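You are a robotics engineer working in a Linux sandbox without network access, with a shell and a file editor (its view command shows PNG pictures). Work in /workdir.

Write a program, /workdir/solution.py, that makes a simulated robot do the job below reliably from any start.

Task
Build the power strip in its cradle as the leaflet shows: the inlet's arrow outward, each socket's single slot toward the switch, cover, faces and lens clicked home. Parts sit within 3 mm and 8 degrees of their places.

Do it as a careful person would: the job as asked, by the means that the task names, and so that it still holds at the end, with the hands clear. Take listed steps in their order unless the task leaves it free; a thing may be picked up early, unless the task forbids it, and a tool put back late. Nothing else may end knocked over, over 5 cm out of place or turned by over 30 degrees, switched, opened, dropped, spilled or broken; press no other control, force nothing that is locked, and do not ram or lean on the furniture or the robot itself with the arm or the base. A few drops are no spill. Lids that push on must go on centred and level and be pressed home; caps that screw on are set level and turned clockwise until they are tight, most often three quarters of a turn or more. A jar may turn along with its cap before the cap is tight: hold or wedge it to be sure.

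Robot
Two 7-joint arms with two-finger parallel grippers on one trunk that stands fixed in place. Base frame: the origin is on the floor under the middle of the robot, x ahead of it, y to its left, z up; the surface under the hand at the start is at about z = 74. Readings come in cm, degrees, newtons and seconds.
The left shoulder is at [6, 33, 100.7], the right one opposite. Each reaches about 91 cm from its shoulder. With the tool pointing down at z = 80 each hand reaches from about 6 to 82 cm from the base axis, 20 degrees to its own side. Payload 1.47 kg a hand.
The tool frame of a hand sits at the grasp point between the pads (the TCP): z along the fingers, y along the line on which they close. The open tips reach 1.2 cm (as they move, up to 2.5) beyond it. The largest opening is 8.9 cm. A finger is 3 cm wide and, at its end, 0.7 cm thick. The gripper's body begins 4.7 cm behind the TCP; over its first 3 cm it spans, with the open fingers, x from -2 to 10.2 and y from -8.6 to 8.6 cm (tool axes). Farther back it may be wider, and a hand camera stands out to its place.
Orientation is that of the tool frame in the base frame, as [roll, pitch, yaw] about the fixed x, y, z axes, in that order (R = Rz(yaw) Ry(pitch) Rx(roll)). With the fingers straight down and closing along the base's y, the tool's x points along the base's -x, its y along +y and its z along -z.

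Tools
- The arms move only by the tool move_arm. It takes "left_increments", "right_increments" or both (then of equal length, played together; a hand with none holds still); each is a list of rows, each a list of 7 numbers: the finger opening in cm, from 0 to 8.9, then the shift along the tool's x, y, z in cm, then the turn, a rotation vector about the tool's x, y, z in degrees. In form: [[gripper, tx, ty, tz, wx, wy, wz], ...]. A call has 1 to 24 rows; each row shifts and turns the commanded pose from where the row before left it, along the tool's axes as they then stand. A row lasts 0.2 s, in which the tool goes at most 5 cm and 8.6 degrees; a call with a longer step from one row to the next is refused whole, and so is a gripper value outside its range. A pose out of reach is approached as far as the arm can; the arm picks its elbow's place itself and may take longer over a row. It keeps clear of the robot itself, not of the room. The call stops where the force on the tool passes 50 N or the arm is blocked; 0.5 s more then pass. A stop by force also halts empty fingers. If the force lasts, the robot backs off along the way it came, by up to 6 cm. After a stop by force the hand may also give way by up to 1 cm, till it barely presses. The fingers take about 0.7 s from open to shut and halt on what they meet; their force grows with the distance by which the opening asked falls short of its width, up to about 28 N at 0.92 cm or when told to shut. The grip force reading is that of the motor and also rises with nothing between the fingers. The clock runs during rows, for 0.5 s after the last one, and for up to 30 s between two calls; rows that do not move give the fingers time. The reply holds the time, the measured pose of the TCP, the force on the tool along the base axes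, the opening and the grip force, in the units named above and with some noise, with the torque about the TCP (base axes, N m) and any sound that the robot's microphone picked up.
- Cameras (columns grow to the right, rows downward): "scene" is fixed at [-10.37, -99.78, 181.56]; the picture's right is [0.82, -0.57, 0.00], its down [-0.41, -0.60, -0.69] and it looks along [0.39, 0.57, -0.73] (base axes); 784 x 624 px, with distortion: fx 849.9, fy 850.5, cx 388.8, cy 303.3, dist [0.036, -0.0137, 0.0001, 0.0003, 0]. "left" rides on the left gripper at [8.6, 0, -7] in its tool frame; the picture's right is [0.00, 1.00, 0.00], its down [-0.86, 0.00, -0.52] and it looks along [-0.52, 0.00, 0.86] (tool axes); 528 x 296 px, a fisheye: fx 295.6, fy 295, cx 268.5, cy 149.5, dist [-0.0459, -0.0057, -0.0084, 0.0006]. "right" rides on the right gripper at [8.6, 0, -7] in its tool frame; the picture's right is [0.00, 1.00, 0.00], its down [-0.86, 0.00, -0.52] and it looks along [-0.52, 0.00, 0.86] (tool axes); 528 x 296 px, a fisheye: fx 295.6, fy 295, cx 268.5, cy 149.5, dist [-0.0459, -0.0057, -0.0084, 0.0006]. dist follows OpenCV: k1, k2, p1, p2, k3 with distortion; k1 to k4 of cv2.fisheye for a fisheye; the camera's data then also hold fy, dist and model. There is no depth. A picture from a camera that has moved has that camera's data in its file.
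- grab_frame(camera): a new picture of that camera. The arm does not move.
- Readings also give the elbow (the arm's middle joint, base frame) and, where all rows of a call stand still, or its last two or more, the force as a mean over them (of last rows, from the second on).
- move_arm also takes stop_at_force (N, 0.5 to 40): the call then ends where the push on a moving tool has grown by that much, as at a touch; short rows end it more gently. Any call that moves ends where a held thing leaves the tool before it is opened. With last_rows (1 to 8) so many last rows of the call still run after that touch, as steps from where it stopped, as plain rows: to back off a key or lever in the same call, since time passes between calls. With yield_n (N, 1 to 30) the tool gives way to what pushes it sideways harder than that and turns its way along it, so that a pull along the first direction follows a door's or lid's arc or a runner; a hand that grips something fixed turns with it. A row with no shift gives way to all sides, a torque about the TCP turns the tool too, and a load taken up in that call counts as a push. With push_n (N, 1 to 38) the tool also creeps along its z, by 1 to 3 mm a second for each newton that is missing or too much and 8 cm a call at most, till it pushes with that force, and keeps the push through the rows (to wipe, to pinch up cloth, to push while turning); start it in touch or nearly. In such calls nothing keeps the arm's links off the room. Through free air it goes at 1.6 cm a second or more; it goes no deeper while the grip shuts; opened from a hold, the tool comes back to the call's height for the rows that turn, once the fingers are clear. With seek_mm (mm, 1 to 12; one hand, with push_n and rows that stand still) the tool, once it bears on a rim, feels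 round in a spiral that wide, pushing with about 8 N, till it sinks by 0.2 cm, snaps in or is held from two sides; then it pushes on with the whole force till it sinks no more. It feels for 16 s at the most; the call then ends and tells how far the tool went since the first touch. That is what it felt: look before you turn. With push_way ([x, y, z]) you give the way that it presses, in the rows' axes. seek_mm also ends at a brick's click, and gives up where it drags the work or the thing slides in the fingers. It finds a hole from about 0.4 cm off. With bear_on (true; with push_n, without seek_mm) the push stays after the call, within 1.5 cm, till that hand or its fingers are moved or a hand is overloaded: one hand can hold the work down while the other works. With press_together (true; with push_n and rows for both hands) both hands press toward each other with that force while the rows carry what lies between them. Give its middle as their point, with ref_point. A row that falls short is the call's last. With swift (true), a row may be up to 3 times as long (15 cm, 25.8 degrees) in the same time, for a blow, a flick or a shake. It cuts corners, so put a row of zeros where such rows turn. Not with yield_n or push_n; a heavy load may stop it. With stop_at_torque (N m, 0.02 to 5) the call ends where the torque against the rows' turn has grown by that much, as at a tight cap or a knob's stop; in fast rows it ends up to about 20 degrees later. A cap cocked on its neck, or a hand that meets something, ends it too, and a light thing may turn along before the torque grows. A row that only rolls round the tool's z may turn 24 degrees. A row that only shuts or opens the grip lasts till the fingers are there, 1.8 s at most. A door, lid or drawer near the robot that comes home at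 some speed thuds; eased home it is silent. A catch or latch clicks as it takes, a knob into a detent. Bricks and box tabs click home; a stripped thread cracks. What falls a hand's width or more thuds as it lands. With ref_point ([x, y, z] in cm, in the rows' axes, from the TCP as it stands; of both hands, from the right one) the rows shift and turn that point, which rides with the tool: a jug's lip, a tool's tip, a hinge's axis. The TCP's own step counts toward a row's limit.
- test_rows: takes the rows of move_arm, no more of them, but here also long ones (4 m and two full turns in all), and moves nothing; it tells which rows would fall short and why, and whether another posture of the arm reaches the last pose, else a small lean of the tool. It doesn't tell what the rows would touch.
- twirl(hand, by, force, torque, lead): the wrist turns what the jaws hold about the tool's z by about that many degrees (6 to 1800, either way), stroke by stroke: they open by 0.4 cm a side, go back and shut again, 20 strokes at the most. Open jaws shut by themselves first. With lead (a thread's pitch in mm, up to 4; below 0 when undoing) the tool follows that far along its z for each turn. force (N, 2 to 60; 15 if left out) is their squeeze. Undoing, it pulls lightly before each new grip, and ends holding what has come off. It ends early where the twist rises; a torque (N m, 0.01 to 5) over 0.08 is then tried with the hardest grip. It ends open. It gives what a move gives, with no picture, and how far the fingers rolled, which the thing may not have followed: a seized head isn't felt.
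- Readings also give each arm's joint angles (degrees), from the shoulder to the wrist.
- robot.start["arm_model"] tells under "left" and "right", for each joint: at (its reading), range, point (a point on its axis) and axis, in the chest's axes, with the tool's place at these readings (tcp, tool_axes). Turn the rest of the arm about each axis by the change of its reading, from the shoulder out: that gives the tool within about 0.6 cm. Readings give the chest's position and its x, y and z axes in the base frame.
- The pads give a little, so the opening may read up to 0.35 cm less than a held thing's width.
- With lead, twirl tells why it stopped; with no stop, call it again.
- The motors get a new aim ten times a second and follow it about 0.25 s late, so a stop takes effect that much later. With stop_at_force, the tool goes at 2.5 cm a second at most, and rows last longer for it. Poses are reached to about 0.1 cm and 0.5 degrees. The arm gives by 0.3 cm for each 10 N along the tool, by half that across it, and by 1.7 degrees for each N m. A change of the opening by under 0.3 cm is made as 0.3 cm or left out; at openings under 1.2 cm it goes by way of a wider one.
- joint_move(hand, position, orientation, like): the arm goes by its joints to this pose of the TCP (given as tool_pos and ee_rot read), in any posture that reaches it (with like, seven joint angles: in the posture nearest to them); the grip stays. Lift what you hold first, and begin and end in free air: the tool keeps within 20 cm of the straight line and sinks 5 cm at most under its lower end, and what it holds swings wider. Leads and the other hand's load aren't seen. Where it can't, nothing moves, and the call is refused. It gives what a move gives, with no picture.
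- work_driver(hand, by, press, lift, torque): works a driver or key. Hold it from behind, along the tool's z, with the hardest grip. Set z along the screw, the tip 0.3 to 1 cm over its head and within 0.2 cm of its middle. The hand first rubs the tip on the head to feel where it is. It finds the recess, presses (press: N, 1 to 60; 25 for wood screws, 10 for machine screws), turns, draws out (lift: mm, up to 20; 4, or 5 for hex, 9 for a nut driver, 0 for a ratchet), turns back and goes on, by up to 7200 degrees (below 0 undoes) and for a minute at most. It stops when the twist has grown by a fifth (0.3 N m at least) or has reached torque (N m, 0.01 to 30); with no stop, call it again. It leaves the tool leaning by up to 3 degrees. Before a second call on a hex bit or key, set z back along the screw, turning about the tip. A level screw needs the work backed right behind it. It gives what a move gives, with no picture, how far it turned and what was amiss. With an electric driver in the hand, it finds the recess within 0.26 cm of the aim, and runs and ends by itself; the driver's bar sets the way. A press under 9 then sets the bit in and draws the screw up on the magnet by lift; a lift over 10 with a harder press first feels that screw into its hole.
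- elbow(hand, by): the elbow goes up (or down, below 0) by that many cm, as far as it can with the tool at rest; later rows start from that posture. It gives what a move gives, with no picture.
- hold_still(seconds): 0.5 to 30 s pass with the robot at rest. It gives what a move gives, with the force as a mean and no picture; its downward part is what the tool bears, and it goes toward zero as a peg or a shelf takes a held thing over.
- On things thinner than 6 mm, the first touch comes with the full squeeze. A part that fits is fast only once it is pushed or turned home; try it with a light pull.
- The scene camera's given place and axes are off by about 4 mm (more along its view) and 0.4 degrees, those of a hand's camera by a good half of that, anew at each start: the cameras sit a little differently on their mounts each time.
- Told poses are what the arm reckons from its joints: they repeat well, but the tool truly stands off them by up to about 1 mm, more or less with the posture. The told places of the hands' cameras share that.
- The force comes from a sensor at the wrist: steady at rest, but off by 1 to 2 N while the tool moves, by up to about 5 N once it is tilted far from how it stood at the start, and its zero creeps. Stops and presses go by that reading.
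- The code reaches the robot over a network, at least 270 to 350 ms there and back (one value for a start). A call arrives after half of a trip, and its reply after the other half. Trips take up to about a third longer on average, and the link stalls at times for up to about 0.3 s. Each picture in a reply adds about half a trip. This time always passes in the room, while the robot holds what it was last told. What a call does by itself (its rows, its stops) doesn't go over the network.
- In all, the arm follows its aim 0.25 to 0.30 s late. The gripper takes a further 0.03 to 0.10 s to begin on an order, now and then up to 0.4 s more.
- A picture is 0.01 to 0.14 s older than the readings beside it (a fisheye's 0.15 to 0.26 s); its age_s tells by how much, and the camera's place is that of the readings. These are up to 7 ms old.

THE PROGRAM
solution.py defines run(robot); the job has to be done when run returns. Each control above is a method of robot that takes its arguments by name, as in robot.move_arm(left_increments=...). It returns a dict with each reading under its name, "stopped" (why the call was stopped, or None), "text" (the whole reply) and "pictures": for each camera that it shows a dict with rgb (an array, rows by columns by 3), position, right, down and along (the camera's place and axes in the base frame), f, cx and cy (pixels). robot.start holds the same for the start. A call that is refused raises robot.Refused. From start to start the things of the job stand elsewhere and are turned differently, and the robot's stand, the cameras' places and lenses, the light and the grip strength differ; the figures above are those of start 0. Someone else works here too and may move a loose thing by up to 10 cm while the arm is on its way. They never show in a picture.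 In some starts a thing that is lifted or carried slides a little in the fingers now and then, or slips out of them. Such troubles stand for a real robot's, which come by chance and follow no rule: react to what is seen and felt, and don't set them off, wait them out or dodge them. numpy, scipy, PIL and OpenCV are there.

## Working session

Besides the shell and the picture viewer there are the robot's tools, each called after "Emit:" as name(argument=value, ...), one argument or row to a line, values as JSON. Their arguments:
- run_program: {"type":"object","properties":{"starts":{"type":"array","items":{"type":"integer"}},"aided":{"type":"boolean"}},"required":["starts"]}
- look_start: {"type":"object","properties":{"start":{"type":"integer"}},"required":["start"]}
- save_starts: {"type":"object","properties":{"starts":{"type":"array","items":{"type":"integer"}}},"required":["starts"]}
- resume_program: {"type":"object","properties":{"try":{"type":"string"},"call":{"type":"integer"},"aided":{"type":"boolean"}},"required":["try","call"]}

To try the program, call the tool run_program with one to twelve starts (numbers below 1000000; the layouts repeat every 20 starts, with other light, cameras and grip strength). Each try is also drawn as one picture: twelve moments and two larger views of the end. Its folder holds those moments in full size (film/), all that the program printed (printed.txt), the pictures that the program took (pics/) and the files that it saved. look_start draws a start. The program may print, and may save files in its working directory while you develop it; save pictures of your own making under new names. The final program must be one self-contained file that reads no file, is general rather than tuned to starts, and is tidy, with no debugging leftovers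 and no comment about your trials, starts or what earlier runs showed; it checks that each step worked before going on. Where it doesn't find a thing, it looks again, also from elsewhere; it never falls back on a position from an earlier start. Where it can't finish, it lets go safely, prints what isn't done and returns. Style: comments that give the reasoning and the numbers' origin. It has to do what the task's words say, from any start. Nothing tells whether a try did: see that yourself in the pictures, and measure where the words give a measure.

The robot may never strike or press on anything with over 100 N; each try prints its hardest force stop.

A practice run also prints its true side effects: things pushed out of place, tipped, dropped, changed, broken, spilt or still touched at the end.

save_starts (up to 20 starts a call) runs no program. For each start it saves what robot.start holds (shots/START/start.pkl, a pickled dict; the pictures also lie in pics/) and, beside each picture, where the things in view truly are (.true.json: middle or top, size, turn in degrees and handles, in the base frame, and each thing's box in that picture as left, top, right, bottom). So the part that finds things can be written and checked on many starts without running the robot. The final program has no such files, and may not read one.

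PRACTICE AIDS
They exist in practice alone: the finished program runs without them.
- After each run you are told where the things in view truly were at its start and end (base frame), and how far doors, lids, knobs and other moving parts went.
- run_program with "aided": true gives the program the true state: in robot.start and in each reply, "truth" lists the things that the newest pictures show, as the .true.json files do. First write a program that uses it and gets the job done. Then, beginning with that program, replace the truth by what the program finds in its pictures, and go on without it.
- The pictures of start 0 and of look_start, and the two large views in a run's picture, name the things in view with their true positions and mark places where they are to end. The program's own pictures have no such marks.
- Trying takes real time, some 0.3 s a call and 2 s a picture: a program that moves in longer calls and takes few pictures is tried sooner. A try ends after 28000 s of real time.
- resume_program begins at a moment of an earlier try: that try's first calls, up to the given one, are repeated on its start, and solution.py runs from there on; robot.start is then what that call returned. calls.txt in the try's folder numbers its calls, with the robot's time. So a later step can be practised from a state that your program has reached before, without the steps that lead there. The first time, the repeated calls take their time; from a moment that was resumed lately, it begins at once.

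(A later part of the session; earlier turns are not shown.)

Emit:
run_program(
  starts=[40,41,42,43,44,46,47,48,49,50,51,52],
)

```text
start 40: the program ran to its end; ended at 1101 s after 519 calls; force stops 0; side effects: none; picture: runs/031_start40/film.png
truly, at the start (base frame, cm): lower shell middle [40.3, -25.5, 74.9], turned -87.0 degrees; contact rail middle [58.4, -50.0, 75.2], turned -7.0 degrees; contact rail middle [57.9, -53.8, 75.2], turned -7.0 degrees; mains inlet middle [61.4, 33.9, 75.5], turned 78.0 degrees; rocker switch middle [52.7, 10.0, 76.2], turned -101.0 degrees; sleeved resistor middle [68.0, 30.0, 74.5], turned 147.0 degrees; contact block middle [42.5, 17.1, 75.0], turned 23.0 degrees; safety shutter middle [48.5, 39.6, 74.6], turned -105.0 degrees; contact block middle [45.3, -4.8, 75.0], turned 168.0 degrees; safety shutter middle [67.7, 25.3, 74.6], turned 52.0 degrees; contact block middle [75.3, -11.8, 75.0], turned 23.0 degrees; safety shutter middle [43.1, 24.2, 74.6], turned 93.0 degrees; contact block middle [41.3, 8.3, 75.0], turned -60.0 degrees; safety shutter middle [66.9, 20.4, 74.6], turned -70.0 degrees; strip cover middle [67.7, -8.0, 75.5], turned -91.0 degrees; socket face middle [74.0, -33.1, 74.7], turned -24.0 degrees
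truly, at the end (base frame, cm): lower shell middle [56.8, -13.4, 75.7], turned -90.0 degrees; contact rail middle [55.0, -18.3, 75.9], turned 90.0 degrees; contact rail middle [58.7, -18.4, 75.9], turned 90.0 degrees; mains inlet middle [56.8, 0.9, 76.6], turned -90.0 degrees; rocker switch middle [56.9, -3.2, 77.3], turned -90.0 degrees; sleeved resistor middle [56.9, -6.6, 76.4], turned 90.0 degrees; contact block middle [56.9, -21.2, 76.1], turned 90.0 degrees; safety shutter middle [56.9, -21.2, 77.5], turned -90.0 degrees; contact block middle [56.9, -26.3, 76.1], turned 90.0 degrees; safety shutter middle [56.9, -10.8, 77.5], turned 90.0 degrees; contact block middle [56.9, -10.8, 76.1], turned 90.0 degrees; safety shutter middle [56.9, -26.3, 77.5], turned -90.0 degrees; contact block middle [56.8, -16.0, 76.1], turned -90.0 degrees; safety shutter middle [56.8, -16.0, 77.5], turned -90.0 degrees; strip cover middle [56.8, -13.4, 77.5], turned -90.0 degrees; socket face middle [56.8, -16.0, 79.1], turned -90.0 degrees
Trying again: the left hand was stopped: the arm fell short
The strip is built.

start 41: the program ran to its end; ended at 851 s after 415 calls; force stops 0; side effects: none; picture: runs/031_start41/film.png
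truly, at the start (base frame, cm): lower shell middle [36.4, -7.9, 74.9], turned -85.0 degrees; contact rail middle [44.1, -31.0, 75.2], turned 2.0 degrees; contact rail middle [44.3, -34.8, 75.2], turned 2.0 degrees; mains inlet middle [28.9, 1.9, 75.5], turned 2.0 degrees; rocker switch middle [58.2, 24.8, 76.2], turned -121.0 degrees; sleeved resistor middle [29.4, 40.7, 74.5], turned 41.0 degrees; contact block middle [34.1, 22.4, 75.0], turned 169.0 degrees; safety shutter middle [29.2, 20.1, 74.6], turned -179.0 degrees; contact block middle [60.6, 36.6, 75.0], turned 26.0 degrees; safety shutter middle [37.6, 32.3, 74.6], turned -66.0 degrees; contact block middle [64.1, 29.8, 75.0], turned -28.0 degrees; safety shutter middle [38.9, 42.3, 74.6], turned 113.0 degrees; contact block middle [40.5, 20.6, 75.0], turned -63.0 degrees; safety shutter middle [46.8, 20.3, 74.6], turned -148.0 degrees; strip cover middle [57.1, -1.6, 75.5], turned 92.0 degrees; socket face middle [52.0, -40.3, 74.7], turned -113.0 degrees
truly, at the end (base frame, cm): lower shell middle [46.8, -3.4, 75.7], turned -90.0 degrees; contact rail middle [48.7, -8.4, 75.9], turned -90.0 degrees; contact rail middle [45.0, -8.4, 75.9], turned -90.0 degrees; rocker switch middle [46.9, 6.8, 77.3], turned -90.0 degrees; sleeved resistor middle [46.9, 3.3, 76.4], turned 90.0 degrees; contact block middle [46.8, -16.4, 76.1], turned -90.0 degrees; safety shutter middle [46.9, -6.0, 77.5], turned -90.0 degrees; contact block middle [46.9, -0.8, 76.1], turned 90.0 degrees; safety shutter middle [46.9, -11.2, 77.5], turned -90.0 degrees; contact block middle [46.9, -11.2, 76.1], turned -90.0 degrees; safety shutter middle [46.9, -16.4, 77.5], turned 89.0 degrees; contact block middle [46.9, -6.0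, 76.1], turned -90.0 degrees; safety shutter middle [46.9, -0.9, 77.5], turned -90.0 degrees; strip cover middle [46.8, -3.4, 77.5], turned -90.0 degrees; socket face middle [46.8, -11.2, 79.1], turned -90.0 degrees; socket face middle [46.8, -0.8, 79.1], turned -90.0 degrees
The strip is built.

start 42: the program ran to its end; ended at 1037 s after 471 calls; force stops 0; side effects: none; picture: runs/031_start42/film.png
truly, at the start (base frame, cm): lower shell middle [39.1, -7.8, 74.9], turned -98.0 degrees; contact rail middle [58.1, -39.6, 75.2], turned 0.0 degrees; contact rail middle [58.1, -43.4, 75.2], turned 0.0 degrees; mains inlet middle [55.2, 16.8, 75.5], turned 118.0 degrees; rocker switch middle [31.2, -9.0, 76.2], turned 176.0 degrees; sleeved resistor middle [60.3, 26.5, 74.5], turned -128.0 degrees; contact block middle [44.7, 28.0, 75.0], turned 40.0 degrees; safety shutter middle [31.4, 5.0, 74.6], turned 110.0 degrees; contact block middle [65.9, 13.9, 75.0], turned 44.0 degrees; safety shutter middle [76.9, 14.9, 74.6], turned 32.0 degrees; contact block middle [40.7, 15.2, 75.0], turned 75.0 degrees; safety shutter middle [53.4, 25.0, 74.6], turned -41.0 degrees; contact block middle [46.6, 18.0, 75.0], turned 171.0 degrees; safety shutter middle [79.7, 22.9, 74.6], turned -152.0 degrees; strip cover middle [63.8, -10.9, 75.5], turned -96.0 degrees; socket face middle [33.8, -36.5, 74.7], turned 110.0 degrees
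truly, at the end (base frame, cm): lower shell middle [51.8, -13.4, 75.7], turned -90.0 degrees; contact rail middle [53.8, -18.3, 75.9], turned -90.0 degrees; contact rail middle [49.9, -18.3, 75.9], turned -90.0 degrees; mains inlet middle [51.9, 0.9, 76.6], turned -90.0 degrees; rocker switch middle [51.9, -3.1, 77.3], turned 90.0 degrees; sleeved resistor middle [51.9, -6.5, 76.4], turned -90.0 degrees; contact block middle [51.9, -10.8, 76.1], turned 90.0 degrees; safety shutter middle [51.8, -26.3, 77.5], turned -90.0 degrees; contact block middle [51.9, -16.0, 76.1], turned 90.0 degrees; safety shutter middle [51.9, -15.9, 77.5], turned -90.0 degrees; contact block middle [51.8, -26.3, 76.1], turned 90.0 degrees; safety shutter middle [51.8, -21.2, 77.5], turned -90.0 degrees; contact block middle [51.8, -21.2, 76.1], turned -90.0 degrees; safety shutter middle [51.9, -10.8, 77.5], turned 90.0 degrees; strip cover middle [51.8, -13.4, 77.5], turned -90.0 degrees; socket face middle [51.8, -16.0, 79.1], turned -90.0 degrees
Trying again: the shutter slipped out of the fingers
The strip is built.

start 43: the program ran to its end; ended at 944 s after 439 calls; force stops 0; side effects: none; picture: runs/031_start43/film.png
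truly, at the start (base frame, cm): lower shell middle [26.0, -27.6, 74.9], turned -87.0 degrees; contact rail middle [43.1, -54.0, 75.2], turned -8.0 degrees; contact rail middle [42.6, -57.8, 75.2], turned -8.0 degrees; mains inlet middle [33.8, -3.4, 75.5], turned 162.0 degrees; rocker switch middle [24.5, 29.6, 76.2], turned 13.0 degrees; sleeved resistor middle [28.5, 2.5, 74.5], turned -120.0 degrees; contact block middle [46.6, 17.9, 75.0], turned 179.0 degrees; safety shutter middle [52.5, 8.7, 74.6], turned -156.0 degrees; contact block middle [68.3, 28.6, 75.0], turned 105.0 degrees; safety shutter middle [37.5, 21.6, 74.6], turned 12.0 degrees; contact block middle [28.7, 22.1, 75.0], turned 59.0 degrees; safety shutter middle [64.8, 16.3, 74.6], turned 15.0 degrees; contact block middle [52.7, 24.6, 75.0], turned 128.0 degrees; safety shutter middle [29.3, 10.5, 74.6], turned -177.0 degrees; strip cover middle [58.2, -6.5, 75.5], turned -89.0 degrees; socket face middle [31.9, -47.9, 74.7], turned 100.0 degrees
truly, at the end (base frame, cm): lower shell middle [41.8, -13.4, 75.7], turned -90.0 degrees; contact rail middle [39.9, -18.5, 75.9], turned 90.0 degrees; contact rail middle [43.7, -18.5, 75.9], turned 90.0 degrees; rocker switch middle [41.9, -3.2, 77.3], turned -90.0 degrees; sleeved resistor middle [41.9, -6.6, 76.4], turned -90.0 degrees; contact block middle [41.9, -26.4, 76.1], turned -90.0 degrees; safety shutter middle [41.9, -10.8, 77.5], turned -90.0 degrees; contact block middle [41.9, -16.1, 76.1], turned 90.0 degrees; safety shutter middle [41.9, -21.2, 77.5], turned 90.0 degrees; contact block middle [41.9, -21.3, 76.1], turned 90.0 degrees; safety shutter middle [41.9, -26.4, 77.5], turned 90.0 degrees; contact block middle [41.9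, -10.9, 76.1], turned 90.0 degrees; safety shutter middle [41.9, -16.1, 77.5], turned -89.0 degrees; strip cover middle [41.8, -13.4, 77.5], turned -90.0 degrees; socket face middle [41.8, -10.8, 79.1], turned -90.0 degrees; socket face middle [41.8, -21.2, 79.1], turned -90.0 degrees
The strip is built.

start 44: the program ran to its end; ended at 1031 s after 484 calls; force stops 0; side effects: none; picture: runs/031_start44/film.png
truly, at the start (base frame, cm): lower shell middle [33.7, -12.0, 74.9], turned -88.0 degrees; contact rail middle [44.7, -50.5, 75.2], turned -10.0 degrees; contact rail middle [44.1, -54.3, 75.2], turned -10.0 degrees; mains inlet middle [32.0, 23.1, 75.5], turned 177.0 degrees; rocker switch middle [50.9, 23.2, 76.2], turned 38.0 degrees; sleeved resistor middle [41.9, 38.3, 74.5], turned 53.0 degrees; contact block middle [63.0, 26.0, 75.0], turned 22.0 degrees; safety shutter middle [36.9, 20.2, 74.6], turned 49.0 degrees; contact block middle [55.8, 12.1, 75.0], turned 19.0 degrees; safety shutter middle [56.7, 31.5, 74.6], turned -103.0 degrees; contact block middle [31.6, 29.9, 75.0], turned -39.0 degrees; safety shutter middle [69.7, 30.5, 74.6], turned 101.0 degrees; contact block middle [34.7, 13.1, 75.0], turned 91.0 degrees; safety shutter middle [41.7, 19.6, 74.6], turned 77.0 degrees; strip cover middle [60.3, -15.2, 75.5], turned 86.0 degrees; socket face middle [57.0, -60.4, 74.7], turned 15.0 degrees
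truly, at the end (base frame, cm): lower shell middle [46.8, -13.4, 75.7], turned -90.0 degrees; contact rail middle [44.9, -18.4, 75.9], turned 90.0 degrees; contact rail middle [48.8, -18.4, 75.9], turned 90.0 degrees; mains inlet middle [46.8, 0.8, 76.6], turned -90.0 degrees; rocker switch middle [46.9, -3.3, 77.3], turned 90.0 degrees; sleeved resistor middle [46.9, -6.6, 76.4], turned 90.0 degrees; contact block middle [46.9, -10.8, 76.1], turned 90.0 degrees; safety shutter middle [46.9, -26.5, 77.5], turned 90.0 degrees; contact block middle [46.8, -21.2, 76.1], turned 90.0 degrees; safety shutter middle [46.8, -16.0, 77.5], turned -90.0 degrees; contact block middle [46.8, -16.0, 76.1], turned -90.0 degrees; safety shutter middle [46.9, -10.9, 77.5], turned 90.0 degrees; contact block middle [46.9, -26.4, 76.1], turned 90.0 degrees; safety shutter middle [46.8, -21.2, 77.5], turned 90.0 degrees; strip cover middle [46.8, -13.4, 77.5], turned -90.0 degrees; socket face middle [46.8, -10.8, 79.1], turned -89.0 degrees
Trying again: the socket face slipped out of the fingers
The strip is built.

start 46: the program ran to its end; ended at 1578 s after 688 calls; force stops 0; side effects: none; picture: runs/031_start46/film.png
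truly, at the start (base frame, cm): lower shell middle [49.8, -8.0, 74.9], turned -89.0 degrees; contact rail middle [58.8, -41.0, 75.2], turned 0.0 degrees; contact rail middle [58.8, -44.8, 75.2], turned 0.0 degrees; mains inlet middle [55.2, 20.8, 75.5], turned 43.0 degrees; rocker switch middle [59.4, 35.8, 76.2], turned 142.0 degrees; sleeved resistor middle [85.9, 44.5, 74.5], turned 166.0 degrees; contact block middle [73.6, 13.7, 75.0], turned -157.0 degrees; safety shutter middle [80.2, 34.5, 74.6], turned 78.0 degrees; contact block middle [44.3, 38.3, 75.0], turned 154.0 degrees; safety shutter middle [66.5, 22.0, 74.6], turned -75.0 degrees; contact block middle [57.5, 45.6, 75.0], turned 148.0 degrees; safety shutter middle [74.4, 24.5, 74.6], turned -11.0 degrees; contact block middle [79.0, 10.3, 75.0], turned 105.0 degrees; safety shutter middle [70.1, 30.7, 74.6], turned -158.0 degrees; strip cover middle [73.9, -9.5, 75.5], turned 88.0 degrees; socket face middle [46.8, -29.1, 74.7], turned 89.0 degrees
truly, at the end (base frame, cm): lower shell middle [61.8, -3.4, 75.7], turned -90.0 degrees; contact rail middle [63.8, -8.4, 75.9], turned -90.0 degrees; contact rail middle [59.9, -8.4, 75.9], turned -90.0 degrees; mains inlet middle [61.9, 10.8, 76.6], turned -90.0 degrees; rocker switch middle [61.9, 6.8, 77.3], turned 90.0 degrees; sleeved resistor middle [61.9, 3.4, 76.4], turned 91.0 degrees; contact block middle [61.8, -11.2, 76.1], turned -90.0 degrees; safety shutter middle [61.9, -0.9, 77.5], turned 90.0 degrees; contact block middle [61.9, -6.0, 76.1], turned 90.0 degrees; safety shutter middle [61.9, -11.2, 77.5], turned -91.0 degrees; contact block middle [61.8, -16.4, 76.1], turned 90.0 degrees; safety shutter middle [61.9, -6.0, 77.5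], turned -90.0 degrees; contact block middle [61.9, -0.8, 76.1], turned 90.0 degrees; safety shutter middle [61.9, -16.4, 77.5], turned -90.0 degrees; strip cover middle [61.8, -3.4, 77.5], turned -90.0 degrees; socket face middle [61.8, -0.8, 79.1], turned -90.0 degrees
Trying again: the contact block slipped out of the fingers
Trying again: the left hand was stopped: the arm fell short
The strip is built.

start 47: the program ran to its end; ended at 944 s after 447 calls; force stops 0; side effects: none; picture: runs/031_start47/film.png
truly, at the start (base frame, cm): lower shell middle [30.6, -9.9, 74.9], turned -89.0 degrees; contact rail middle [44.2, -43.2, 75.2], turned 1.0 degrees; contact rail middle [44.3, -47.0, 75.2], turned 1.0 degrees; mains inlet middle [28.9, 9.8, 75.5], turned 64.0 degrees; rocker switch middle [26.4, 39.5, 76.2], turned -175.0 degrees; sleeved resistor middle [55.9, 25.4, 74.5], turned 159.0 degrees; contact block middle [40.3, 43.0, 75.0], turned 160.0 degrees; safety shutter middle [38.7, 35.9, 74.6], turned -118.0 degrees; contact block middle [56.1, 38.7, 75.0], turned -140.0 degrees; safety shutter middle [69.9, 24.2, 74.6], turned -28.0 degrees; contact block middle [50.1, 22.5, 75.0], turned -78.0 degrees; safety shutter middle [52.9, 10.5, 74.6], turned 163.0 degrees; contact block middle [62.3, 13.5, 75.0], turned -169.0 degrees; safety shutter middle [53.3, 17.6, 74.6], turned 125.0 degrees; strip cover middle [50.8, -11.0, 75.5], turned 94.0 degrees; socket face middle [35.4, -55.2, 74.7], turned -8.0 degrees
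truly, at the end (base frame, cm): lower shell middle [41.8, -3.5, 75.7], turned -90.0 degrees; contact rail middle [43.8, -8.5, 75.9], turned -90.0 degrees; contact rail middle [39.9, -8.5, 75.9], turned -90.0 degrees; rocker switch middle [41.9, 6.7, 77.3], turned 90.0 degrees; sleeved resistor middle [41.8, 3.3, 76.4], turned 90.0 degrees; contact block middle [41.9, -16.5, 76.1], turned 90.0 degrees; safety shutter middle [41.8, -16.5, 77.5], turned -90.0 degrees; safety shutter middle [41.8, -11.3, 77.5], turned -90.0 degrees; contact block middle [41.9, -11.3, 76.1], turned -90.0 degrees; strip cover middle [41.8, -3.5, 77.5], turned -90.0 degrees; socket face middle [41.8, -16.5, 79.1], turned -90.0 degrees; socket face middle [41.8, -0.9, 79.1], turned -90.0 degrees; socket face middle [41.8, -6.1, 79.1], turned -90.0 degrees; socket face middle [41.8, -11.3, 79.1], turned -90.0 degrees; lamp lens middle [41.8, 3.3, 79.2], turned 77.0 degrees; rail stand middle [44.3, -45.1, 74.5], turned -89.0 degrees
The strip is built.

start 48: the program ran to its end; ended at 913 s after 432 calls; force stops 0; side effects: none; picture: runs/031_start48/film.png
truly, at the start (base frame, cm): lower shell middle [29.0, -9.6, 74.9], turned -92.0 degrees; contact rail middle [35.2, -46.6, 75.2], turned -1.0 degrees; contact rail middle [35.2, -50.4, 75.2], turned -1.0 degrees; mains inlet middle [65.5, 9.1, 75.5], turned -160.0 degrees; rocker switch middle [35.3, -10.3, 76.2], turned 77.0 degrees; sleeved resistor middle [25.3, 9.4, 74.5], turned -120.0 degrees; contact block middle [53.4, 41.6, 75.0], turned -7.0 degrees; safety shutter middle [50.6, 16.9, 74.6], turned -174.0 degrees; contact block middle [65.6, 26.3, 75.0], turned 0.0 degrees; safety shutter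 middle [57.7, 17.1, 74.6], turned 96.0 degrees; contact block middle [56.6, 29.7, 75.0], turned -125.0 degrees; safety shutter middle [36.0, 27.9, 74.6], turned 31.0 degrees; contact block middle [71.1, 15.1, 75.0], turned -38.0 degrees; safety shutter middle [52.3, 7.7, 74.6], turned 39.0 degrees; strip cover middle [54.0, -11.9, 75.5], turned -93.0 degrees; socket face middle [33.4, -34.2, 74.7], turned -133.0 degrees
truly, at the end (base frame, cm): lower shell middle [41.8, -8.4, 75.7], turned -90.0 degrees; contact rail middle [43.8, -13.4, 75.9], turned -90.0 degrees; contact rail middle [40.0, -13.4, 75.9], turned -90.0 degrees; mains inlet middle [41.9, 5.8, 76.6], turned -90.0 degrees; rocker switch middle [41.9, 1.8, 77.3], turned 90.0 degrees; sleeved resistor middle [41.9, -1.6, 76.4], turned -90.0 degrees; contact block middle [41.8, -16.2, 76.1], turned 90.0 degrees; safety shutter middle [41.8, -16.2, 77.5], turned -90.0 degrees; contact block middle [41.8, -21.4, 76.1], turned 90.0 degrees; safety shutter middle [41.8, -11.0, 77.5], turned 90.0 degrees; contact block middle [41.8, -11.0, 76.1], turned -90.0 degrees; safety shutter middle [41.8, -21.3, 77.5], turned 90.0 degrees; contact block middle [41.9, -5.8, 76.1], turned -90.0 degrees; safety shutter middle [41.9, -5.8, 77.5], turned 90.0 degrees; strip cover middle [41.8, -8.4, 77.5], turned -90.0 degrees; socket face middle [41.8, -16.2, 79.1], turned -90.0 degrees
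The strip is built.

start 49: the program ran to its end; ended at 887 s after 408 calls; force stops 1, the hardest at 50 N; side effects: none; picture: runs/031_start49/film.png
truly, at the start (base frame, cm): lower shell middle [36.5, -21.0, 74.9], turned -92.0 degrees; contact rail middle [48.8, -55.6, 75.2], turned -7.0 degrees; contact rail middle [48.3, -59.3, 75.2], turned -7.0 degrees; mains inlet middle [34.7, 21.7, 75.5], turned 15.0 degrees; rocker switch middle [43.5, 15.8, 76.2], turned -90.0 degrees; sleeved resistor middle [44.3, 8.4, 74.5], turned 101.0 degrees; contact block middle [30.3, 5.0, 75.0], turned 26.0 degrees; safety shutter middle [59.7, 21.4, 74.6], turned 47.0 degrees; contact block middle [52.7, 4.0, 75.0], turned -169.0 degrees; safety shutter middle [57.9, 5.4, 74.6], turned -60.0 degrees; contact block middle [33.9, 0.0, 75.0], turned 14.0 degrees; safety shutter middle [53.3, 9.5, 74.6], turned 8.0 degrees; contact block middle [34.1, 14.8, 75.0], turned -154.0 degrees; safety shutter middle [66.5, 27.4, 74.6], turned -79.0 degrees; strip cover middle [59.8, -15.9, 75.5], turned -92.0 degrees; socket face middle [62.2, -39.7, 74.7], turned 13.0 degrees
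truly, at the end (base frame, cm): lower shell middle [46.8, -18.5, 75.7], turned -90.0 degrees; contact rail middle [45.0, -23.5, 75.9], turned 90.0 degrees; contact rail middle [48.8, -23.5, 75.9], turned 90.0 degrees; mains inlet middle [46.8, -4.2, 76.6], turned -90.0 degrees; rocker switch middle [46.9, -8.2, 77.3], turned 90.0 degrees; sleeved resistor middle [46.8, -11.7, 76.4], turned 90.0 degrees; contact block middle [46.9, -26.2, 76.1], turned 90.0 degrees; safety shutter middle [46.9, -15.9, 77.5], turned 90.0 degrees; contact block middle [46.9, -15.9, 76.1], turned 90.0 degrees; safety shutter middle [46.9, -26.3, 77.5], turned 90.0 degrees; contact block middle [46.9, -31.5, 76.1], turned 90.0 degrees; safety shutter middle [46.9, -31.5, 77.5], turned -90.0 degrees; contact block middle [46.9, -21.1, 76.1], turned -90.0 degrees; safety shutter middle [46.9, -21.1, 77.5], turned -90.0 degrees; strip cover middle [46.8, -18.5, 77.5], turned -90.0 degrees; socket face middle [46.8, -26.3, 79.1], turned -90.0 degrees
The strip is built.

start 50: the program ran to its end; ended at 879 s after 411 calls; force stops 0; side effects: none; picture: runs/031_start50/film.png
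truly, at the start (base frame, cm): lower shell middle [41.6, -4.6, 74.9], turned 95.0 degrees; contact rail middle [47.9, -43.4, 75.2], turned -28.0 degrees; contact rail middle [46.1, -46.8, 75.2], turned -28.0 degrees; mains inlet middle [41.6, 18.9, 75.5], turned 32.0 degrees; rocker switch middle [74.2, 28.8, 76.2], turned -110.0 degrees; sleeved resistor middle [77.4, 19.7, 74.5], turned -67.0 degrees; contact block middle [52.9, 42.0, 75.0], turned 92.0 degrees; safety shutter middle [61.9, 29.2, 74.6], turned 20.0 degrees; contact block middle [67.3, 41.6, 75.0], turned 150.0 degrees; safety shutter middle [68.8, 20.1, 74.6], turned -79.0 degrees; contact block middle [45.5, 26.9, 75.0], turned 174.0 degrees; safety shutter middle [56.6, 27.4, 74.6], turned 148.0 degrees; contact block middle [52.3, 21.1, 75.0], turned -45.0 degrees; safety shutter middle [70.1, 6.0, 74.6], turned -166.0 degrees; strip cover middle [62.4, 1.9, 75.5], turned -93.0 degrees; socket face middle [33.0, -13.9, 74.7], turned -109.0 degrees
truly, at the end (base frame, cm): lower shell middle [51.8, -3.5, 75.7], turned -90.0 degrees; contact rail middle [49.9, -8.4, 75.9], turned 90.0 degrees; contact rail middle [53.7, -8.4, 75.9], turned 90.0 degrees; rocker switch middle [51.8, 6.7, 77.3], turned -90.0 degrees; sleeved resistor middle [51.8, 3.4, 76.4], turned -90.0 degrees; contact block middle [51.9, -6.1, 76.1], turned 90.0 degrees; safety shutter middle [51.8, -11.2, 77.5], turned 90.0 degrees; contact block middle [51.8, -11.2, 76.1], turned 90.0 degrees; safety shutter middle [51.9, -6.1, 77.5], turned -90.0 degrees; contact block middle [51.8, -16.4, 76.1], turned -90.0 degrees; safety shutter middle [51.8, -16.4, 77.5], turned 90.0 degrees; strip cover middle [51.8, -3.5,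 77.5], turned -90.0 degrees; socket face middle [51.8, -0.9, 79.1], turned -90.0 degrees; socket face middle [51.8, -16.5, 79.1], turned -90.0 degrees; socket face middle [51.8, -6.1, 79.1], turned -90.0 degrees; socket face middle [51.8, -11.3, 79.1], turned -90.0 degrees
Trying again: the shell slipped out of the fingers
The strip is built.

start 51: the program ran to its end; ended at 1629 s after 690 calls; force stops 0; side effects: none; picture: runs/031_start51/film.png
truly, at the start (base frame, cm): lower shell middle [37.0, -0.3, 74.9], turned 84.0 degrees; contact rail middle [56.2, -41.0, 75.2], turned 2.0 degrees; contact rail middle [56.3, -44.8, 75.2], turned 2.0 degrees; mains inlet middle [47.6, 40.0, 75.5], turned 18.0 degrees; rocker switch middle [42.6, 44.9, 76.2], turned 55.0 degrees; sleeved resistor middle [70.9, 7.9, 74.5], turned -65.0 degrees; contact block middle [38.5, 35.6, 75.0], turned 54.0 degrees; safety shutter middle [45.5, 28.8, 74.6], turned -173.0 degrees; contact block middle [62.9, 27.8, 75.0], turned 31.0 degrees; safety shutter middle [81.1, 20.5, 74.6], turned 90.0 degrees; contact block middle [53.8, 33.7, 75.0], turned 92.0 degrees; safety shutter middle [59.1, 36.4, 74.6], turned -30.0 degrees; contact block middle [47.0, 18.5, 75.0], turned 67.0 degrees; safety shutter middle [54.8, 23.6, 74.6], turned 92.0 degrees; strip cover middle [63.5, -4.5, 75.5], turned -91.0 degrees; socket face middle [54.3, -31.0, 74.7], turned 3.0 degrees
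truly, at the end (base frame, cm): lower shell middle [50.1, -3.2, 76.4], turned -104.0 degrees; contact rail middle [56.2, -41.0, 75.2], turned 2.0 degrees; contact rail middle [56.3, -44.8, 75.2], turned 2.0 degrees; mains inlet middle [47.6, 40.0, 75.5], turned 18.0 degrees; rocker switch middle [42.6, 44.9, 76.2], turned 55.0 degrees; sleeved resistor middle [70.9, 7.9, 74.5], turned -65.0 degrees; contact block middle [38.5, 35.6, 75.0], turned 54.0 degrees; safety shutter middle [45.5, 28.8, 74.6], turned -173.0 degrees; contact block middle [62.9, 27.8, 75.0], turned 31.0 degrees; safety shutter middle [81.1, 20.5, 74.6], turned 90.0 degrees; contact block middle [53.8, 33.7, 75.0], turned 92.0 degrees; safety shutter middle [59.1, 36.4, 74.6], turned -30.0 degrees; contact block middle [47.0, 18.5, 75.0], turned 67.0 degrees; safety shutter middle [54.8, 23.6, 74.6], turned 92.0 degrees; strip cover middle [63.5, -4.5, 75.5], turned -91.0 degrees; socket face middle [54.3, -31.0, 74.7], turned 3.0 degrees
Looking in its seat: the shell slipped out of the fingers
Trying again: the shell is not home
Trying again: no shell was found
Trying again: no shell was found
Trying again: no shell was found
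Trying again: no shell was found
Trying again: no shell was found
Trying again: no shell was found
Stopped: no shell was found
Not done: shell (1), rail (2), inlet (1), switch (1), resistor (1), contact block (4), shutter (4), cover (1), socket face (4), lens (1)

start 52: the program ran to its end; ended at 852 s after 401 calls; force stops 0; side effects: none; picture: runs/031_start52/film.png
truly, at the start (base frame, cm): lower shell middle [38.0, -1.9, 74.9], turned -99.0 degrees; contact rail middle [62.5, -41.3, 75.2], turned -23.0 degrees; contact rail middle [61.1, -44.8, 75.2], turned -23.0 degrees; mains inlet middle [66.8, 15.6, 75.5], turned 26.0 degrees; rocker switch middle [57.2, 22.5, 76.2], turned -131.0 degrees; sleeved resistor middle [36.9, 24.0, 74.5], turned -23.0 degrees; contact block middle [69.3, 28.4, 75.0], turned -179.0 degrees; safety shutter middle [41.2, 17.7, 74.6], turned -149.0 degrees; contact block middle [45.0, 23.5, 75.0], turned 117.0 degrees; safety shutter middle [59.5, 28.2, 74.6], turned 149.0 degrees; contact block middle [52.5, 50.8, 75.0], turned 85.0 degrees; safety shutter middle [39.0, 32.7, 74.6], turned 115.0 degrees; contact block middle [56.5, 36.8, 75.0], turned -50.0 degrees; safety shutter middle [56.6, 44.1, 74.6], turned 38.0 degrees; strip cover middle [66.1, -7.3, 75.5], turned -74.0 degrees; socket face middle [34.4, -23.1, 74.7], turned -9.0 degrees
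truly, at the end (base frame, cm): lower shell middle [51.8, -3.4, 75.7], turned -90.0 degrees; contact rail middle [49.9, -8.4, 75.9], turned 90.0 degrees; contact rail middle [53.8, -8.4, 75.9], turned 90.0 degrees; mains inlet middle [51.9, 10.8, 76.6], turned -90.0 degrees; rocker switch middle [51.9, 6.8, 77.3], turned -90.0 degrees; sleeved resistor middle [51.9, 3.5, 76.4], turned -90.0 degrees; contact block middle [51.8, -16.4, 76.1], turned -90.0 degrees; safety shutter middle [51.9, -16.4, 77.5], turned -90.0 degrees; safety shutter middle [51.9, -11.2, 77.5], turned 90.0 degrees; contact block middle [51.8, -11.2, 76.1], turned -90.0 degrees; strip cover middle [51.8, -3.4, 77.5], turned -90.0 degrees; socket face middle [51.8, -6.0, 79.1], turned -90.0 degrees; socket face middle [51.8, -0.8, 79.1], turned -90.0 degrees; socket face middle [51.8, -16.4, 79.1], turned -90.0 degrees; socket face middle [51.8, -11.2, 79.1], turned -90.0 degrees; lamp lens middle [51.8, 3.4, 79.2], turned -34.0 degrees
The strip is built.
```

View /workdir/runs/031_start51/film.png

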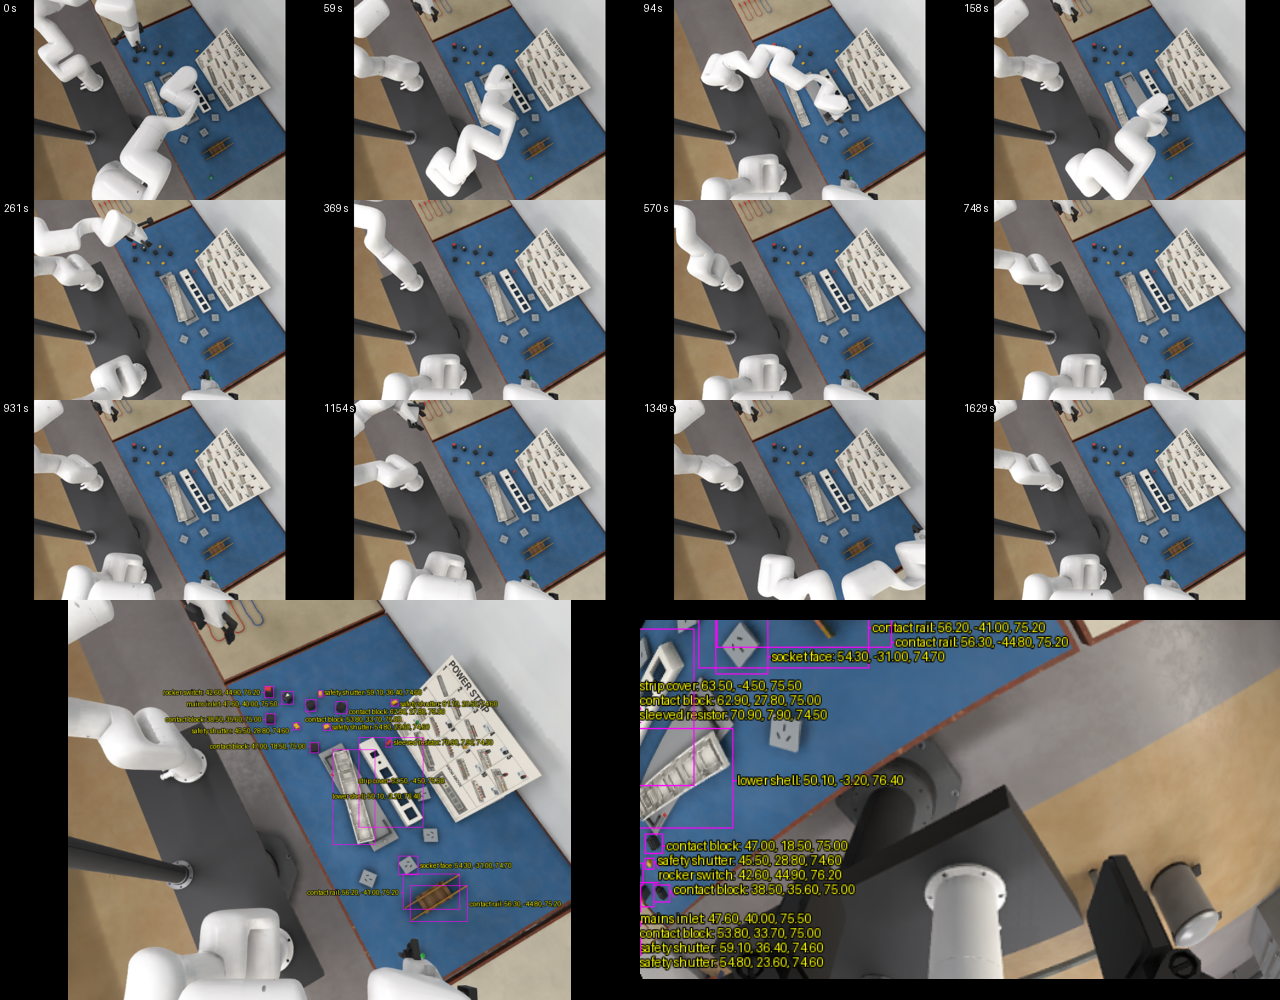

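```bash
cd /workdir && ls runs/031_start51 runs/031_start51/film; ls runs/031_start51/pics | wc -l; sed -n 50,90p runs/031_start51/calls.txt | cut -c1-200; tail -n 75 src/d_find.py
```

```text
runs/031_start51:
calls.txt
film
film.png
pics
printed.txt
solution.py

runs/031_start51/film:
00_0s.png
01_59s.png
02_94s.png
03_158s.png
04_261s.png
05_369s.png
06_570s.png
07_748s.png
08_931s.png
09_1154s.png
10_1349s.png
11_1629s.png
540
50 103.1 s move_arm
51 109.6 s move_arm
52 111.0 s move_arm
53 116.6 s move_arm
54 118.1 s move_arm
55 118.5 s grab_frame
56 120.5 s move_arm
57 123.9 s move_arm
58 125.5 s elbow
59 127.1 s move_arm
60 127.4 s grab_frame
61 128.8 s move_arm
62 132.1 s move_arm
63 133.8 s move_arm
64 134.1 s grab_frame
65 135.4 s move_arm
66 138.0 s move_arm
67 139.7 s move_arm
68 140.1 s grab_frame
69 141.3 s move_arm
70 145.2 s move_arm
71 146.9 s move_arm
72 147.3 s grab_frame
73 157.5 s move_arm
74 160.0 s move_arm
75 160.4 s grab_frame
76 168.0 s move_arm
77 168.4 s grab_frame
78 172.7 s move_arm
79 174.1 s move_arm
80 179.9 s move_arm
81 181.9 s move_arm
82 183.3 s move_arm
83 184.8 s move_arm
84 185.1 s grab_frame
85 192.0 s move_arm
86 193.2 s elbow
87 193.5 s grab_frame
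88 195.8 s move_arm
89 197.1 s elbow
90 197.5 s grab_frame
def filling_poses(size, inside, outside, cell):
    """Unlike poses, the best first, in which a box of that size has much of one field inside it and little
    of the other just outside it. Many are drawn at random, and the best are improved by ever smaller steps.
    """
    random = np.random.default_rng(0)
    skin = random.uniform(-1, 1, (60, 3))
    skin /= np.abs(skin).max(1, keepdims=True)
    layers = ((inside, size / 4, 0.3), (inside, size / 2 - 0.2, 1.0), (outside, size / 2 + 0.3, -0.6))

    def merit(x):
        back = Rotation.from_rotvec(-x[:, 3:], degrees=True).as_matrix()
        return sum(weight * ndimage.map_coordinates(field, (x[:, None, :3] + skin * half @ back).T / cell, order=0)
                   for field, half, weight in layers).mean(0)

    core = ndimage.uniform_filter(inside, int(size.min() / cell)).ravel().clip(1e-3) ** 6
    centres = np.unravel_index(random.choice(len(core), 20000, p=core / core.sum()), inside.shape)
    x = np.c_[np.transpose(centres) * cell, Rotation.random(20000, 0).as_rotvec(degrees=True)]
    score = merit(x)
    for keep, scatter in [(2000, 0.4)] * 5 + [(500, 0.25)] * 20 + [(200, 0.1)] * 30:
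        best = np.argsort(-score)[:keep]
        x, score = x[best], score[best]
        near = x + scatter * np.repeat([1, 45], 3) * random.standard_normal(x.shape)
        better = merit(near)
        x, score = np.where((better > score)[:, None], near, x), np.maximum(better, score)
    poses = []
    for T in map(twist, x[np.argsort(-score)]):
        if all(norm((T - U)[:3, 3]) > 0.6 or np.abs(np.diag(inv(T) @ U)).min() < 0.95 for U in poses):
            poses.append(T)
    return poses


def fit_freely(thing, views, slack=0.25):
    """The thing shifted and tilted every way to lie on the edges in all the views, and what they speak for it."""
    terms = [(view, thing.kind.shape, lambda x, back=inv(view.pose): back @ thing.moved(x)) for view in views]
    fitted = Thing(thing.kind, thing.moved(fit_edges(terms, slack * np.repeat([1, 32], 3))[0]))
    return fitted, sum((edge_support(view, fitted) - 0.3).sum() for view in views)


def own_support(thing, views, others):
    """The mean support of the thing's edges, but for those that lie on edges of the other things."""
    points = []
    for view in views:
        _, _, uv, normal = seen_edges(view, thing.kind.shape, inv(view.pose) @ thing.pose)
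        known = np.vstack([seen_edges(view, t.kind.shape, inv(view.pose) @ t.pose)[2] for t in others])
        own = norm(uv[:, None] - known, axis=2).min(1, initial=9) > 2
        points.extend(support(view, uv[own], normal[own]))
    return sum(points) / max(len(points), 100)


def find_stray(part, views, centre, things):
    """The part anywhere within 12 cm of a point on the table, or None.

    It is in the space that has its colour from every side and that no known thing fills.
    """
    cell, cells = 0.2, (120, 120, 50)
    corner = centre - (12, 12, 0.6)
    grid = corner + cell * np.indices(cells).reshape(3, -1).T
    pixels = [view.project(grid) for view in views]
    seen = [view.within(uv) for view, uv in zip(views, pixels)]
    votes = sum(within * sample(colour_mask(view, part), uv) for view, uv, within in zip(views, pixels, seen))
    coloured = (votes / np.maximum(sum(seen), len(views) - 1)) ** 3
    filled = grid[:, 2] < centre[2]
    for thing in things:
        filled |= thing.kind.shape.distances(apply(inv(thing.pose), grid), 0.1) < 0
    fields = [ndimage.gaussian_filter(np.where(filled, value, coloured).reshape(cells), 0.7) for value in (-0.5, 0)]
    views = [view.behind(things) for view in views]
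    flips = [turn(), turn(x=180), turn(y=180), turn(z=180)][:2 if part.turns > 1 else 4]
    fits = [fit_freely(Thing(part, shift(*corner) @ T @ flip @ shift(*-part.middle)), views)
            for T in filling_poses(part.size, *fields, cell)[:20] for flip in flips]
    fits += [fit_freely(thing, views, 0.4) for thing, _ in sorted(fits, key=lambda fit: -fit[1])[:5]]
    fits = [fit for fit in fits if all(gap(t.kind.shape, t.pose, part.shape, fit[0].pose) > -0.3 for t in things)]
    best, _ = max(fits, key=lambda fit: fit[1], default=(None, 0))
    dbg("stray", best and (best.middle, np.degrees(np.arccos(best.pose[2, 2])), _, [own_support(best, views, things)]))  #D
    # A part that is there scores 0.45 to 0.8, a chance fit on the rails and blocks up to 0.4.
    return best.as_stray() if best and own_support(best, views, things) > 0.44 else None
```

```bash
cd /workdir && for r in 018 019 020 021 022 023 024 025 026 027 028 031; do for d in runs/${r}_start*; do [ -f $d/printed.txt ] || continue; if grep -q "^DEV_DROP" $d/solution.py; then continue; fi; s=$(grep -h "slipped" $d/printed.txt | sed 's/.*the \(.*\) slipped.*/\1/' | tr '\n' ','); echo "$(basename $d) [$s] $(tail -n1 $d/printed.txt | cut -c1-40)"; done; done | grep -v '\[\] The strip is built' ; ls runs | wc -l; cat dev/hook.py | head -150
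```

```text
018_start7 [] real 1015 cpu 47 steps 8 ['[486] TROUBLE
018_start8 [shell,] real 1366 cpu 106 steps 6 ['[82] TROUBLE
018_start9 [] real 1136 cpu 104 steps 3 ['[252] TROUBL
019_start10 [] real 992 cpu 51 steps 20 []
019_start11 [] real 741 cpu 47 steps 13 ['[315] TROUBLE
019_start12 [] real 885 cpu 43 steps 20 []
019_start13 [] real 1031 cpu 59 steps 20 ['[207] TROUBL
019_start14 [cover,] real 914 cpu 45 steps 20 ['[164] TROUBLE
019_start15 [socket face,] real 1120 cpu 54 steps 20 ['[416] TROUBL
019_start16 [] real 201 cpu 50 steps 0 ['[63] TROUBLE n
019_start7 [] real 900 cpu 39 steps 20 []
019_start8 [rail,] real 1222 cpu 78 steps 20 ['[115] TROUBL
019_start9 [] real 904 cpu 48 steps 18 ['[382] TROUBLE
020_start17 [shell,] real 494 cpu 29 steps 2 ['[71] TROUBLE t
020_start18 [] real 2014 cpu 201 steps 20 ["AttributeEr
020_start19 [] real 563 cpu 41 steps 1 ['[151] TROUBLE 
021_start17 [cover,] real 1289 cpu 62 steps 20 ['[243] TROUBL
021_start18 [shutter,] real 1139 cpu 60 steps 20 ['[227] TROUBL
021_start19 [shutter,] real 1280 cpu 84 steps 12 ['[136] TROUBL
021_start20 [] real 1032 cpu 49 steps 20 ['[147] TROUBL
021_start21 [] real 1010 cpu 51 steps 20 []
021_start22 [] real 925 cpu 48 steps 20 []
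021_start23 [] real 1012 cpu 53 steps 20 []
021_start24 [] real 1006 cpu 47 steps 20 ['[242] TROUBL
021_start25 [socket face,] real 1414 cpu 71 steps 20 ['[82] TROUBLE
021_start26 [] real 1103 cpu 56 steps 20 ['[240] TROUBL
021_start28 [inlet,] real 1117 cpu 71 steps 20 ['[79] TROUBLE
021_start29 [socket face,] real 1290 cpu 73 steps 20 ['[298] TROUBL
022_start27 [resistor,] real 1032 cpu 56 steps 20 ['[80] TROUBLE
022_start30 [] real 1085 cpu 64 steps 20 []
022_start31 [] real 1674 cpu 500 steps 13 ['[320] TROUB
022_start32 [shutter,] real 1122 cpu 61 steps 20 ['[278] TROUBL
022_start33 [] real 1009 cpu 64 steps 20 ['[185] TROUBL
022_start34 [] real 972 cpu 55 steps 20 ['[77] TROUBLE 
022_start35 [shutter,] real 1321 cpu 76 steps 20 ['[258] TROUBL
022_start36 [] real 1175 cpu 84 steps 20 []
022_start37 [] real 1120 cpu 58 steps 20 ['[69] TROUBLE
022_start38 [] real 1163 cpu 61 steps 20 ['[419] TROUBL
022_start39 [] real 1162 cpu 63 steps 20 []
022_start45 [] real 1136 cpu 69 steps 20 []
027_start22 [] up 796.3 [51.81, -10.73, 84.37] [-0.2, 0
028_start22 [] up 793.3 [51.74, -10.74, 86.29] [-0.1, 0
031_start42 [shutter,] The strip is built.
031_start44 [socket face,] The strip is built.
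031_start46 [contact block,] The strip is built.
031_start50 [shell,] The strip is built.
031_start51 [shell,] Not done: shell (1), rail (2), inlet (1)
128


import pickle, time, traceback
np.set_printoptions(precision=2, suppress=True, linewidth=220)
DEV = dict(n=0, t0=time.time(), calls=0, robot=None, log=[])
_print = print
def print(*a, flush=True):
    with open('log.txt', 'a') as f: _print(*a, file=f)
def dbg(*a):
    print('[%d]' % DEV['calls'], *[round(float(x), 2) if isinstance(x, (float, np.floating)) else x for x in a], flush=True)
def dbg_move(arm, rows, options):
    off = np.r_[(arm.pose - arm.aim)[:3, 3], untwist(arm.pose @ inv(arm.aim))[3:]]
    extra = {k: v for k, v in arm.reply.items() if not k.startswith(('left', 'right', 'chest', 'stopped in')) and k not in ('truth', 'text', 'time_s', 'stopped', 'pictures')}
    print('    .%d' % DEV['calls'], arm.hand[0], len(rows), options or '', arm.pose[:3, 3], 'off', off, 'F', arm.force, 'w', arm.width, 'J', arm.joints[[2, 3, 6]].round(), (arm.reply['stopped'] or '').replace('the force on the tool changed by as much as was asked; the commanded pose now lies on the row\'s line, as far along as the tool got','F'), extra or '', flush=True)
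def _draw(view, sets, tag, labels=()):
    k = 2
    im = cv2.resize((255 * (view.rgb / 255.) ** .7).astype(np.uint8), None, fx=k, fy=k, interpolation=cv2.INTER_CUBIC)
    for n, uv in enumerate(sets):
        for u in uv: cv2.circle(im, tuple(int(round(a * 16)) for a in (u + .5) * k - .5), 7, (255, 0, 255) if n == 0 or labels else (0, 255, 0), -1, cv2.LINE_AA, 4)
        if labels and len(uv): cv2.putText(im, labels[n], tuple(int(a) for a in uv.min(0) * k), 0, .45, (255, 255, 0), 1)
    cv2.imwrite('v%03d_%s.jpg' % (DEV['calls'], tag), im[..., ::-1], [cv2.IMWRITE_JPEG_QUALITY, 88])
def kind_id(k): return k.name if k.part is k else k.part.name if k.stray else '%s %d' % (k.name, k.part.toppled.index(k))
ALL_KINDS = {kind_id(k): k for p in list(globals().values()) if isinstance(p, Kind) for k in [p] + p.toppled}
def _keep(tag, view, things, **more):
    d = {k: v for k, v in view.data.items() if k != 'rgb'}
    d['png'] = cv2.imencode('.png', view.rgb)[1]
    rec = dict(tag=tag, call=DEV['calls'], pic=d, hand=view.arm.hand, lens=view.arm.lens.copy(), mount=view.arm.mount, width=view.arm.width,
               things=[(kind_id(t.kind), t.pose @ (t.kind.lie if t.kind.stray else np.eye(4)), t.loose, t.seen_from) for t in things], truth=DEV.get('truth'), expect=DEV.get('expect'), **more)
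    with open('log.pkl', 'ab') as f: pickle.dump(rec, f)
def dbg_view(tag, view, things):
    _draw(view, [seen_edges(view, t.kind.shape, inv(view.pose) @ t.pose)[2] for t in things], tag, [t.kind.name.split()[-1][:5] + kind_id(t.kind)[-1] * (t.kind.part is not t.kind) for t in things])
    _keep(tag, view, things)
def dbg_terms(tag, view, terms, x):
    _draw(view, [seen_edges(v, s, p(x))[2] for v, s, p in terms], tag)
    job = DEV['job']
    _keep(tag, view, job.bench.things, load=view.arm.load and (kind_id(view.arm.load[0].kind), view.arm.load[1]))
def dbg_find(*a): pass
def dbg_tries(tries, views):
    if len(views) > 1: dbg('IDENTIFY', len(views), ['%s %.0f: %.0f' % (kind_id(t.kind), heading(t.pose), s) for s, t in sorted(tries, key=lambda p: -p[0])[:3]])
def dbg_things(things):
    for t in things: dbg('  thing', t.kind.name, t.middle, heading(t.pose), t.seen_from, t.loose)
class _Robot:
    def __init__(s, r): s._r = r; s.start = r.start; s.Refused = r.Refused
    def __getattr__(s, n):
        f = getattr(s._r, n)
        def g(**k):
            DEV['calls'] += 1
            r = f(**k)
            if 'truth' in r and n == 'grab_frame': DEV['truth'] = r['truth']
            return r
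        return g
import io, base64
class _P(pickle.Pickler):
    def persistent_id(s, o):
        if isinstance(o, _Robot): return 'robot'
        if isinstance(o, Kind): return 'kind:' + kind_id(o)
        if o is DEV['robot'].Refused: return 'refused'
        if isinstance(o, type) and o.__module__ == Job.__module__: return 'cls:' + o.__name__
class _U(pickle.Unpickler):
    def persistent_load(s, i):
        if i == 'robot': return DEV['robot']
        if i[:4] == 'cls:': return globals()[i[4:]]
        if i == 'refused': return DEV['robot'].Refused
        return ALL_KINDS[i[5:]]
def dbg_state(job):
    with open('state%04d.pkl' % DEV['calls'], 'wb') as f: _P(f).dump(job.__dict__)
    dbg('STATE step', job.done, 'time', max(a.reply['time_s'] for a in job.arms))
RESUME = None
_run = run
_init = Job.__init__
def _init2(self, robot):
    DEV['job'] = self; DEV['robot'] = robot
    if RESUME:
        import zlib
        self.__dict__.update(_U(io.BytesIO(zlib.decompress(base64.b64decode(RESUME[1])))).load()); DEV['calls'] = RESUME[0]
    else: _init(self, robot)
Job.__init__ = _init2
def run(robot):
    try: _run(_Robot(robot))
    except Exception: print(traceback.format_exc())
    _print('real', round(time.time() - DEV['t0']), 'cpu', round(time.process_time()), 'steps', DEV['job'].done, [l.strip()[:70] for l in open('log.txt') if 'TROUBLE' in l or 'Not done' in l or 'Error' in l][:0])

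# ---- test of righting: lay parts over on purpose before their step
DEV_TOPPLE = ()
_fit = Job.fit_part
def _lay(job, thing, angle):
    k = copy.copy(thing.kind); k.grips = [(angle, k.size[1 - angle // 90 % 2], max(.25, k.size[2] - 2), 0)]
    E = job.tippings(k)
    for _ in range(4):
        p = job.direct_plan(thing, E) or job.relay_plan(thing, E)
        thing = job.look_closely(p); p = job.pick_plan(thing, Ending(*p[:6]))
        job.pick(p); job.set_down(p.arm, p.goal)
        if p.action == 'tip': return p.goal
        thing = Thing(thing.kind, p.goal); job.bench.things.append(thing)
def _verdict(job, part):
    if DEV.get('expect') is not None:
        E = DEV['expect']; t = min(job.bench.loose(part), key=lambda t: norm(t.middle - E[:3, 3])); P = t.pose @ t.kind.lie
        err = min(norm(untwist(inv(P) @ E @ turn(z=360 * i / part.turns))[3:]) for i in range(part.turns))
        dbg('VERDICT', part.name, kind_id(t.kind), 'RIGHT' if err < 35 else 'WRONG', round(err), [(u['centre'], u['yaw'], u['tilt']) for u in DEV.get('truth') or [] if norm(np.array(u['centre']) - t.middle) < 1.5])
_set = Job.set_down
def _set2(job, arm, goal):
    DEV['expect'] = goal @ arm.load[0].kind.lie; _set(job, arm, goal)
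Job.set_down = _set2
def _drop_rail(job, n):
    p = job.plan(RAIL, job.insertions(RAIL, job.strip @ STEPS[1][1])); thing = job.look_closely(p); p = job.pick_plan(thing, Ending(*p[:6])); job.pick(p); arm = p.arm
    for spot in job.free_spots(np.array([42., -20.]), RAIL):
        goal = shift(*spot) @ turn(z=heading(thing.pose) + n % 5 * 20)
        if job.bench.clear_for(RAIL, goal) and job.hand_room(arm, goal @ p.grasp, 5) > 1: break
    job.travel(arm, goal @ p.grasp); arm.go(between(arm.aim, shift(z=3) @ goal @ p.grasp @ turn(x=15 * (n % 2 * 2 - 1)))); arm.load = None; arm.grip(5); arm.go(between(arm.aim, shift(z=7) @ goal @ p.grasp)); job.last_seen[RAIL] = goal[:3, 3]
def _stock(job, part):
    job.resolve_doubts()
    while len(job.bench.all_of(part)) < part.count: job.search(part, job.last_seen[part])
    _verdict(job, part)
def _fit2(job, part, place):
    n = DEV.setdefault('seed', int(abs(job.strip[0, 3]) * 100)) + job.done
    if job.done in DEV_TOPPLE and (part.toppled) and DEV.get('toppled') != job.done:
        DEV['toppled'] = job.done
        try:
            if part is RAIL: _drop_rail(job, n)
            else:
                things = sorted(job.bench.loose(part), key=lambda t: -norm(t.middle[:2] - MIDDLE)); _lay(job, things[0], n % 4 * 90 * (part is not LENS)); _stock(job, part)
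                t = [t for t in job.bench.loose(part) if t.kind is not part]
                if t and (n % 3 == 2 or part in (FACE, LENS) and n % 2) and part is not SWITCH: _lay(job, t[0], 180); _stock(job, part)
                for _ in range(8):
                    if all(t.kind is part for t in job.bench.loose(part)): break
                    p = job.plan(part, []); dbg('PLAN', kind_id(p.thing.kind), p.action, p.arm.hand, p.thing.middle); t = job.look_closely(p); p = t and job.pick_plan(t, Ending(*p[:6]))
                    if p:
                        job.pick(p); job.set_down(p.arm, p.goal)
                        if p.action == 'set down': job.bench.things.append(Thing(t.kind, p.goal))
                    _stock(job, part)
        except Exception:
            print('DEV', traceback.format_exc())
            if job.working.load: job.put_aside(job.working)
    DEV['expect'] = None
    if DEV_NOFIT and job.done > 2: return
    return _fit(job, part, place)
DEV_NOFIT = False
Job.fit_part = _fit2

# ---- simulated slips: open the fingers late in the carry
DEV_DROP = None   # function (seed, step) -> rows before the end, or None
DEV_RECORD = False
_play = Arm.play
_insert = Job.insert
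def _insert2(job, plan):
    seed = DEV.setdefault('seed', int(abs(job.strip[0, 3]) * 1000 + abs(job.strip[1, 3]) * 1000))
    DEV['drop'] = None
    if DEV_DROP and DEV.get('dropped') != job.done:
        DEV['drop'] = DEV_DROP(np.random.default_rng([seed, job.done]), job.done, seed); DEV['dropped'] = job.done; DEV['goal'] = plan.goal
    return _insert(job, plan)
```

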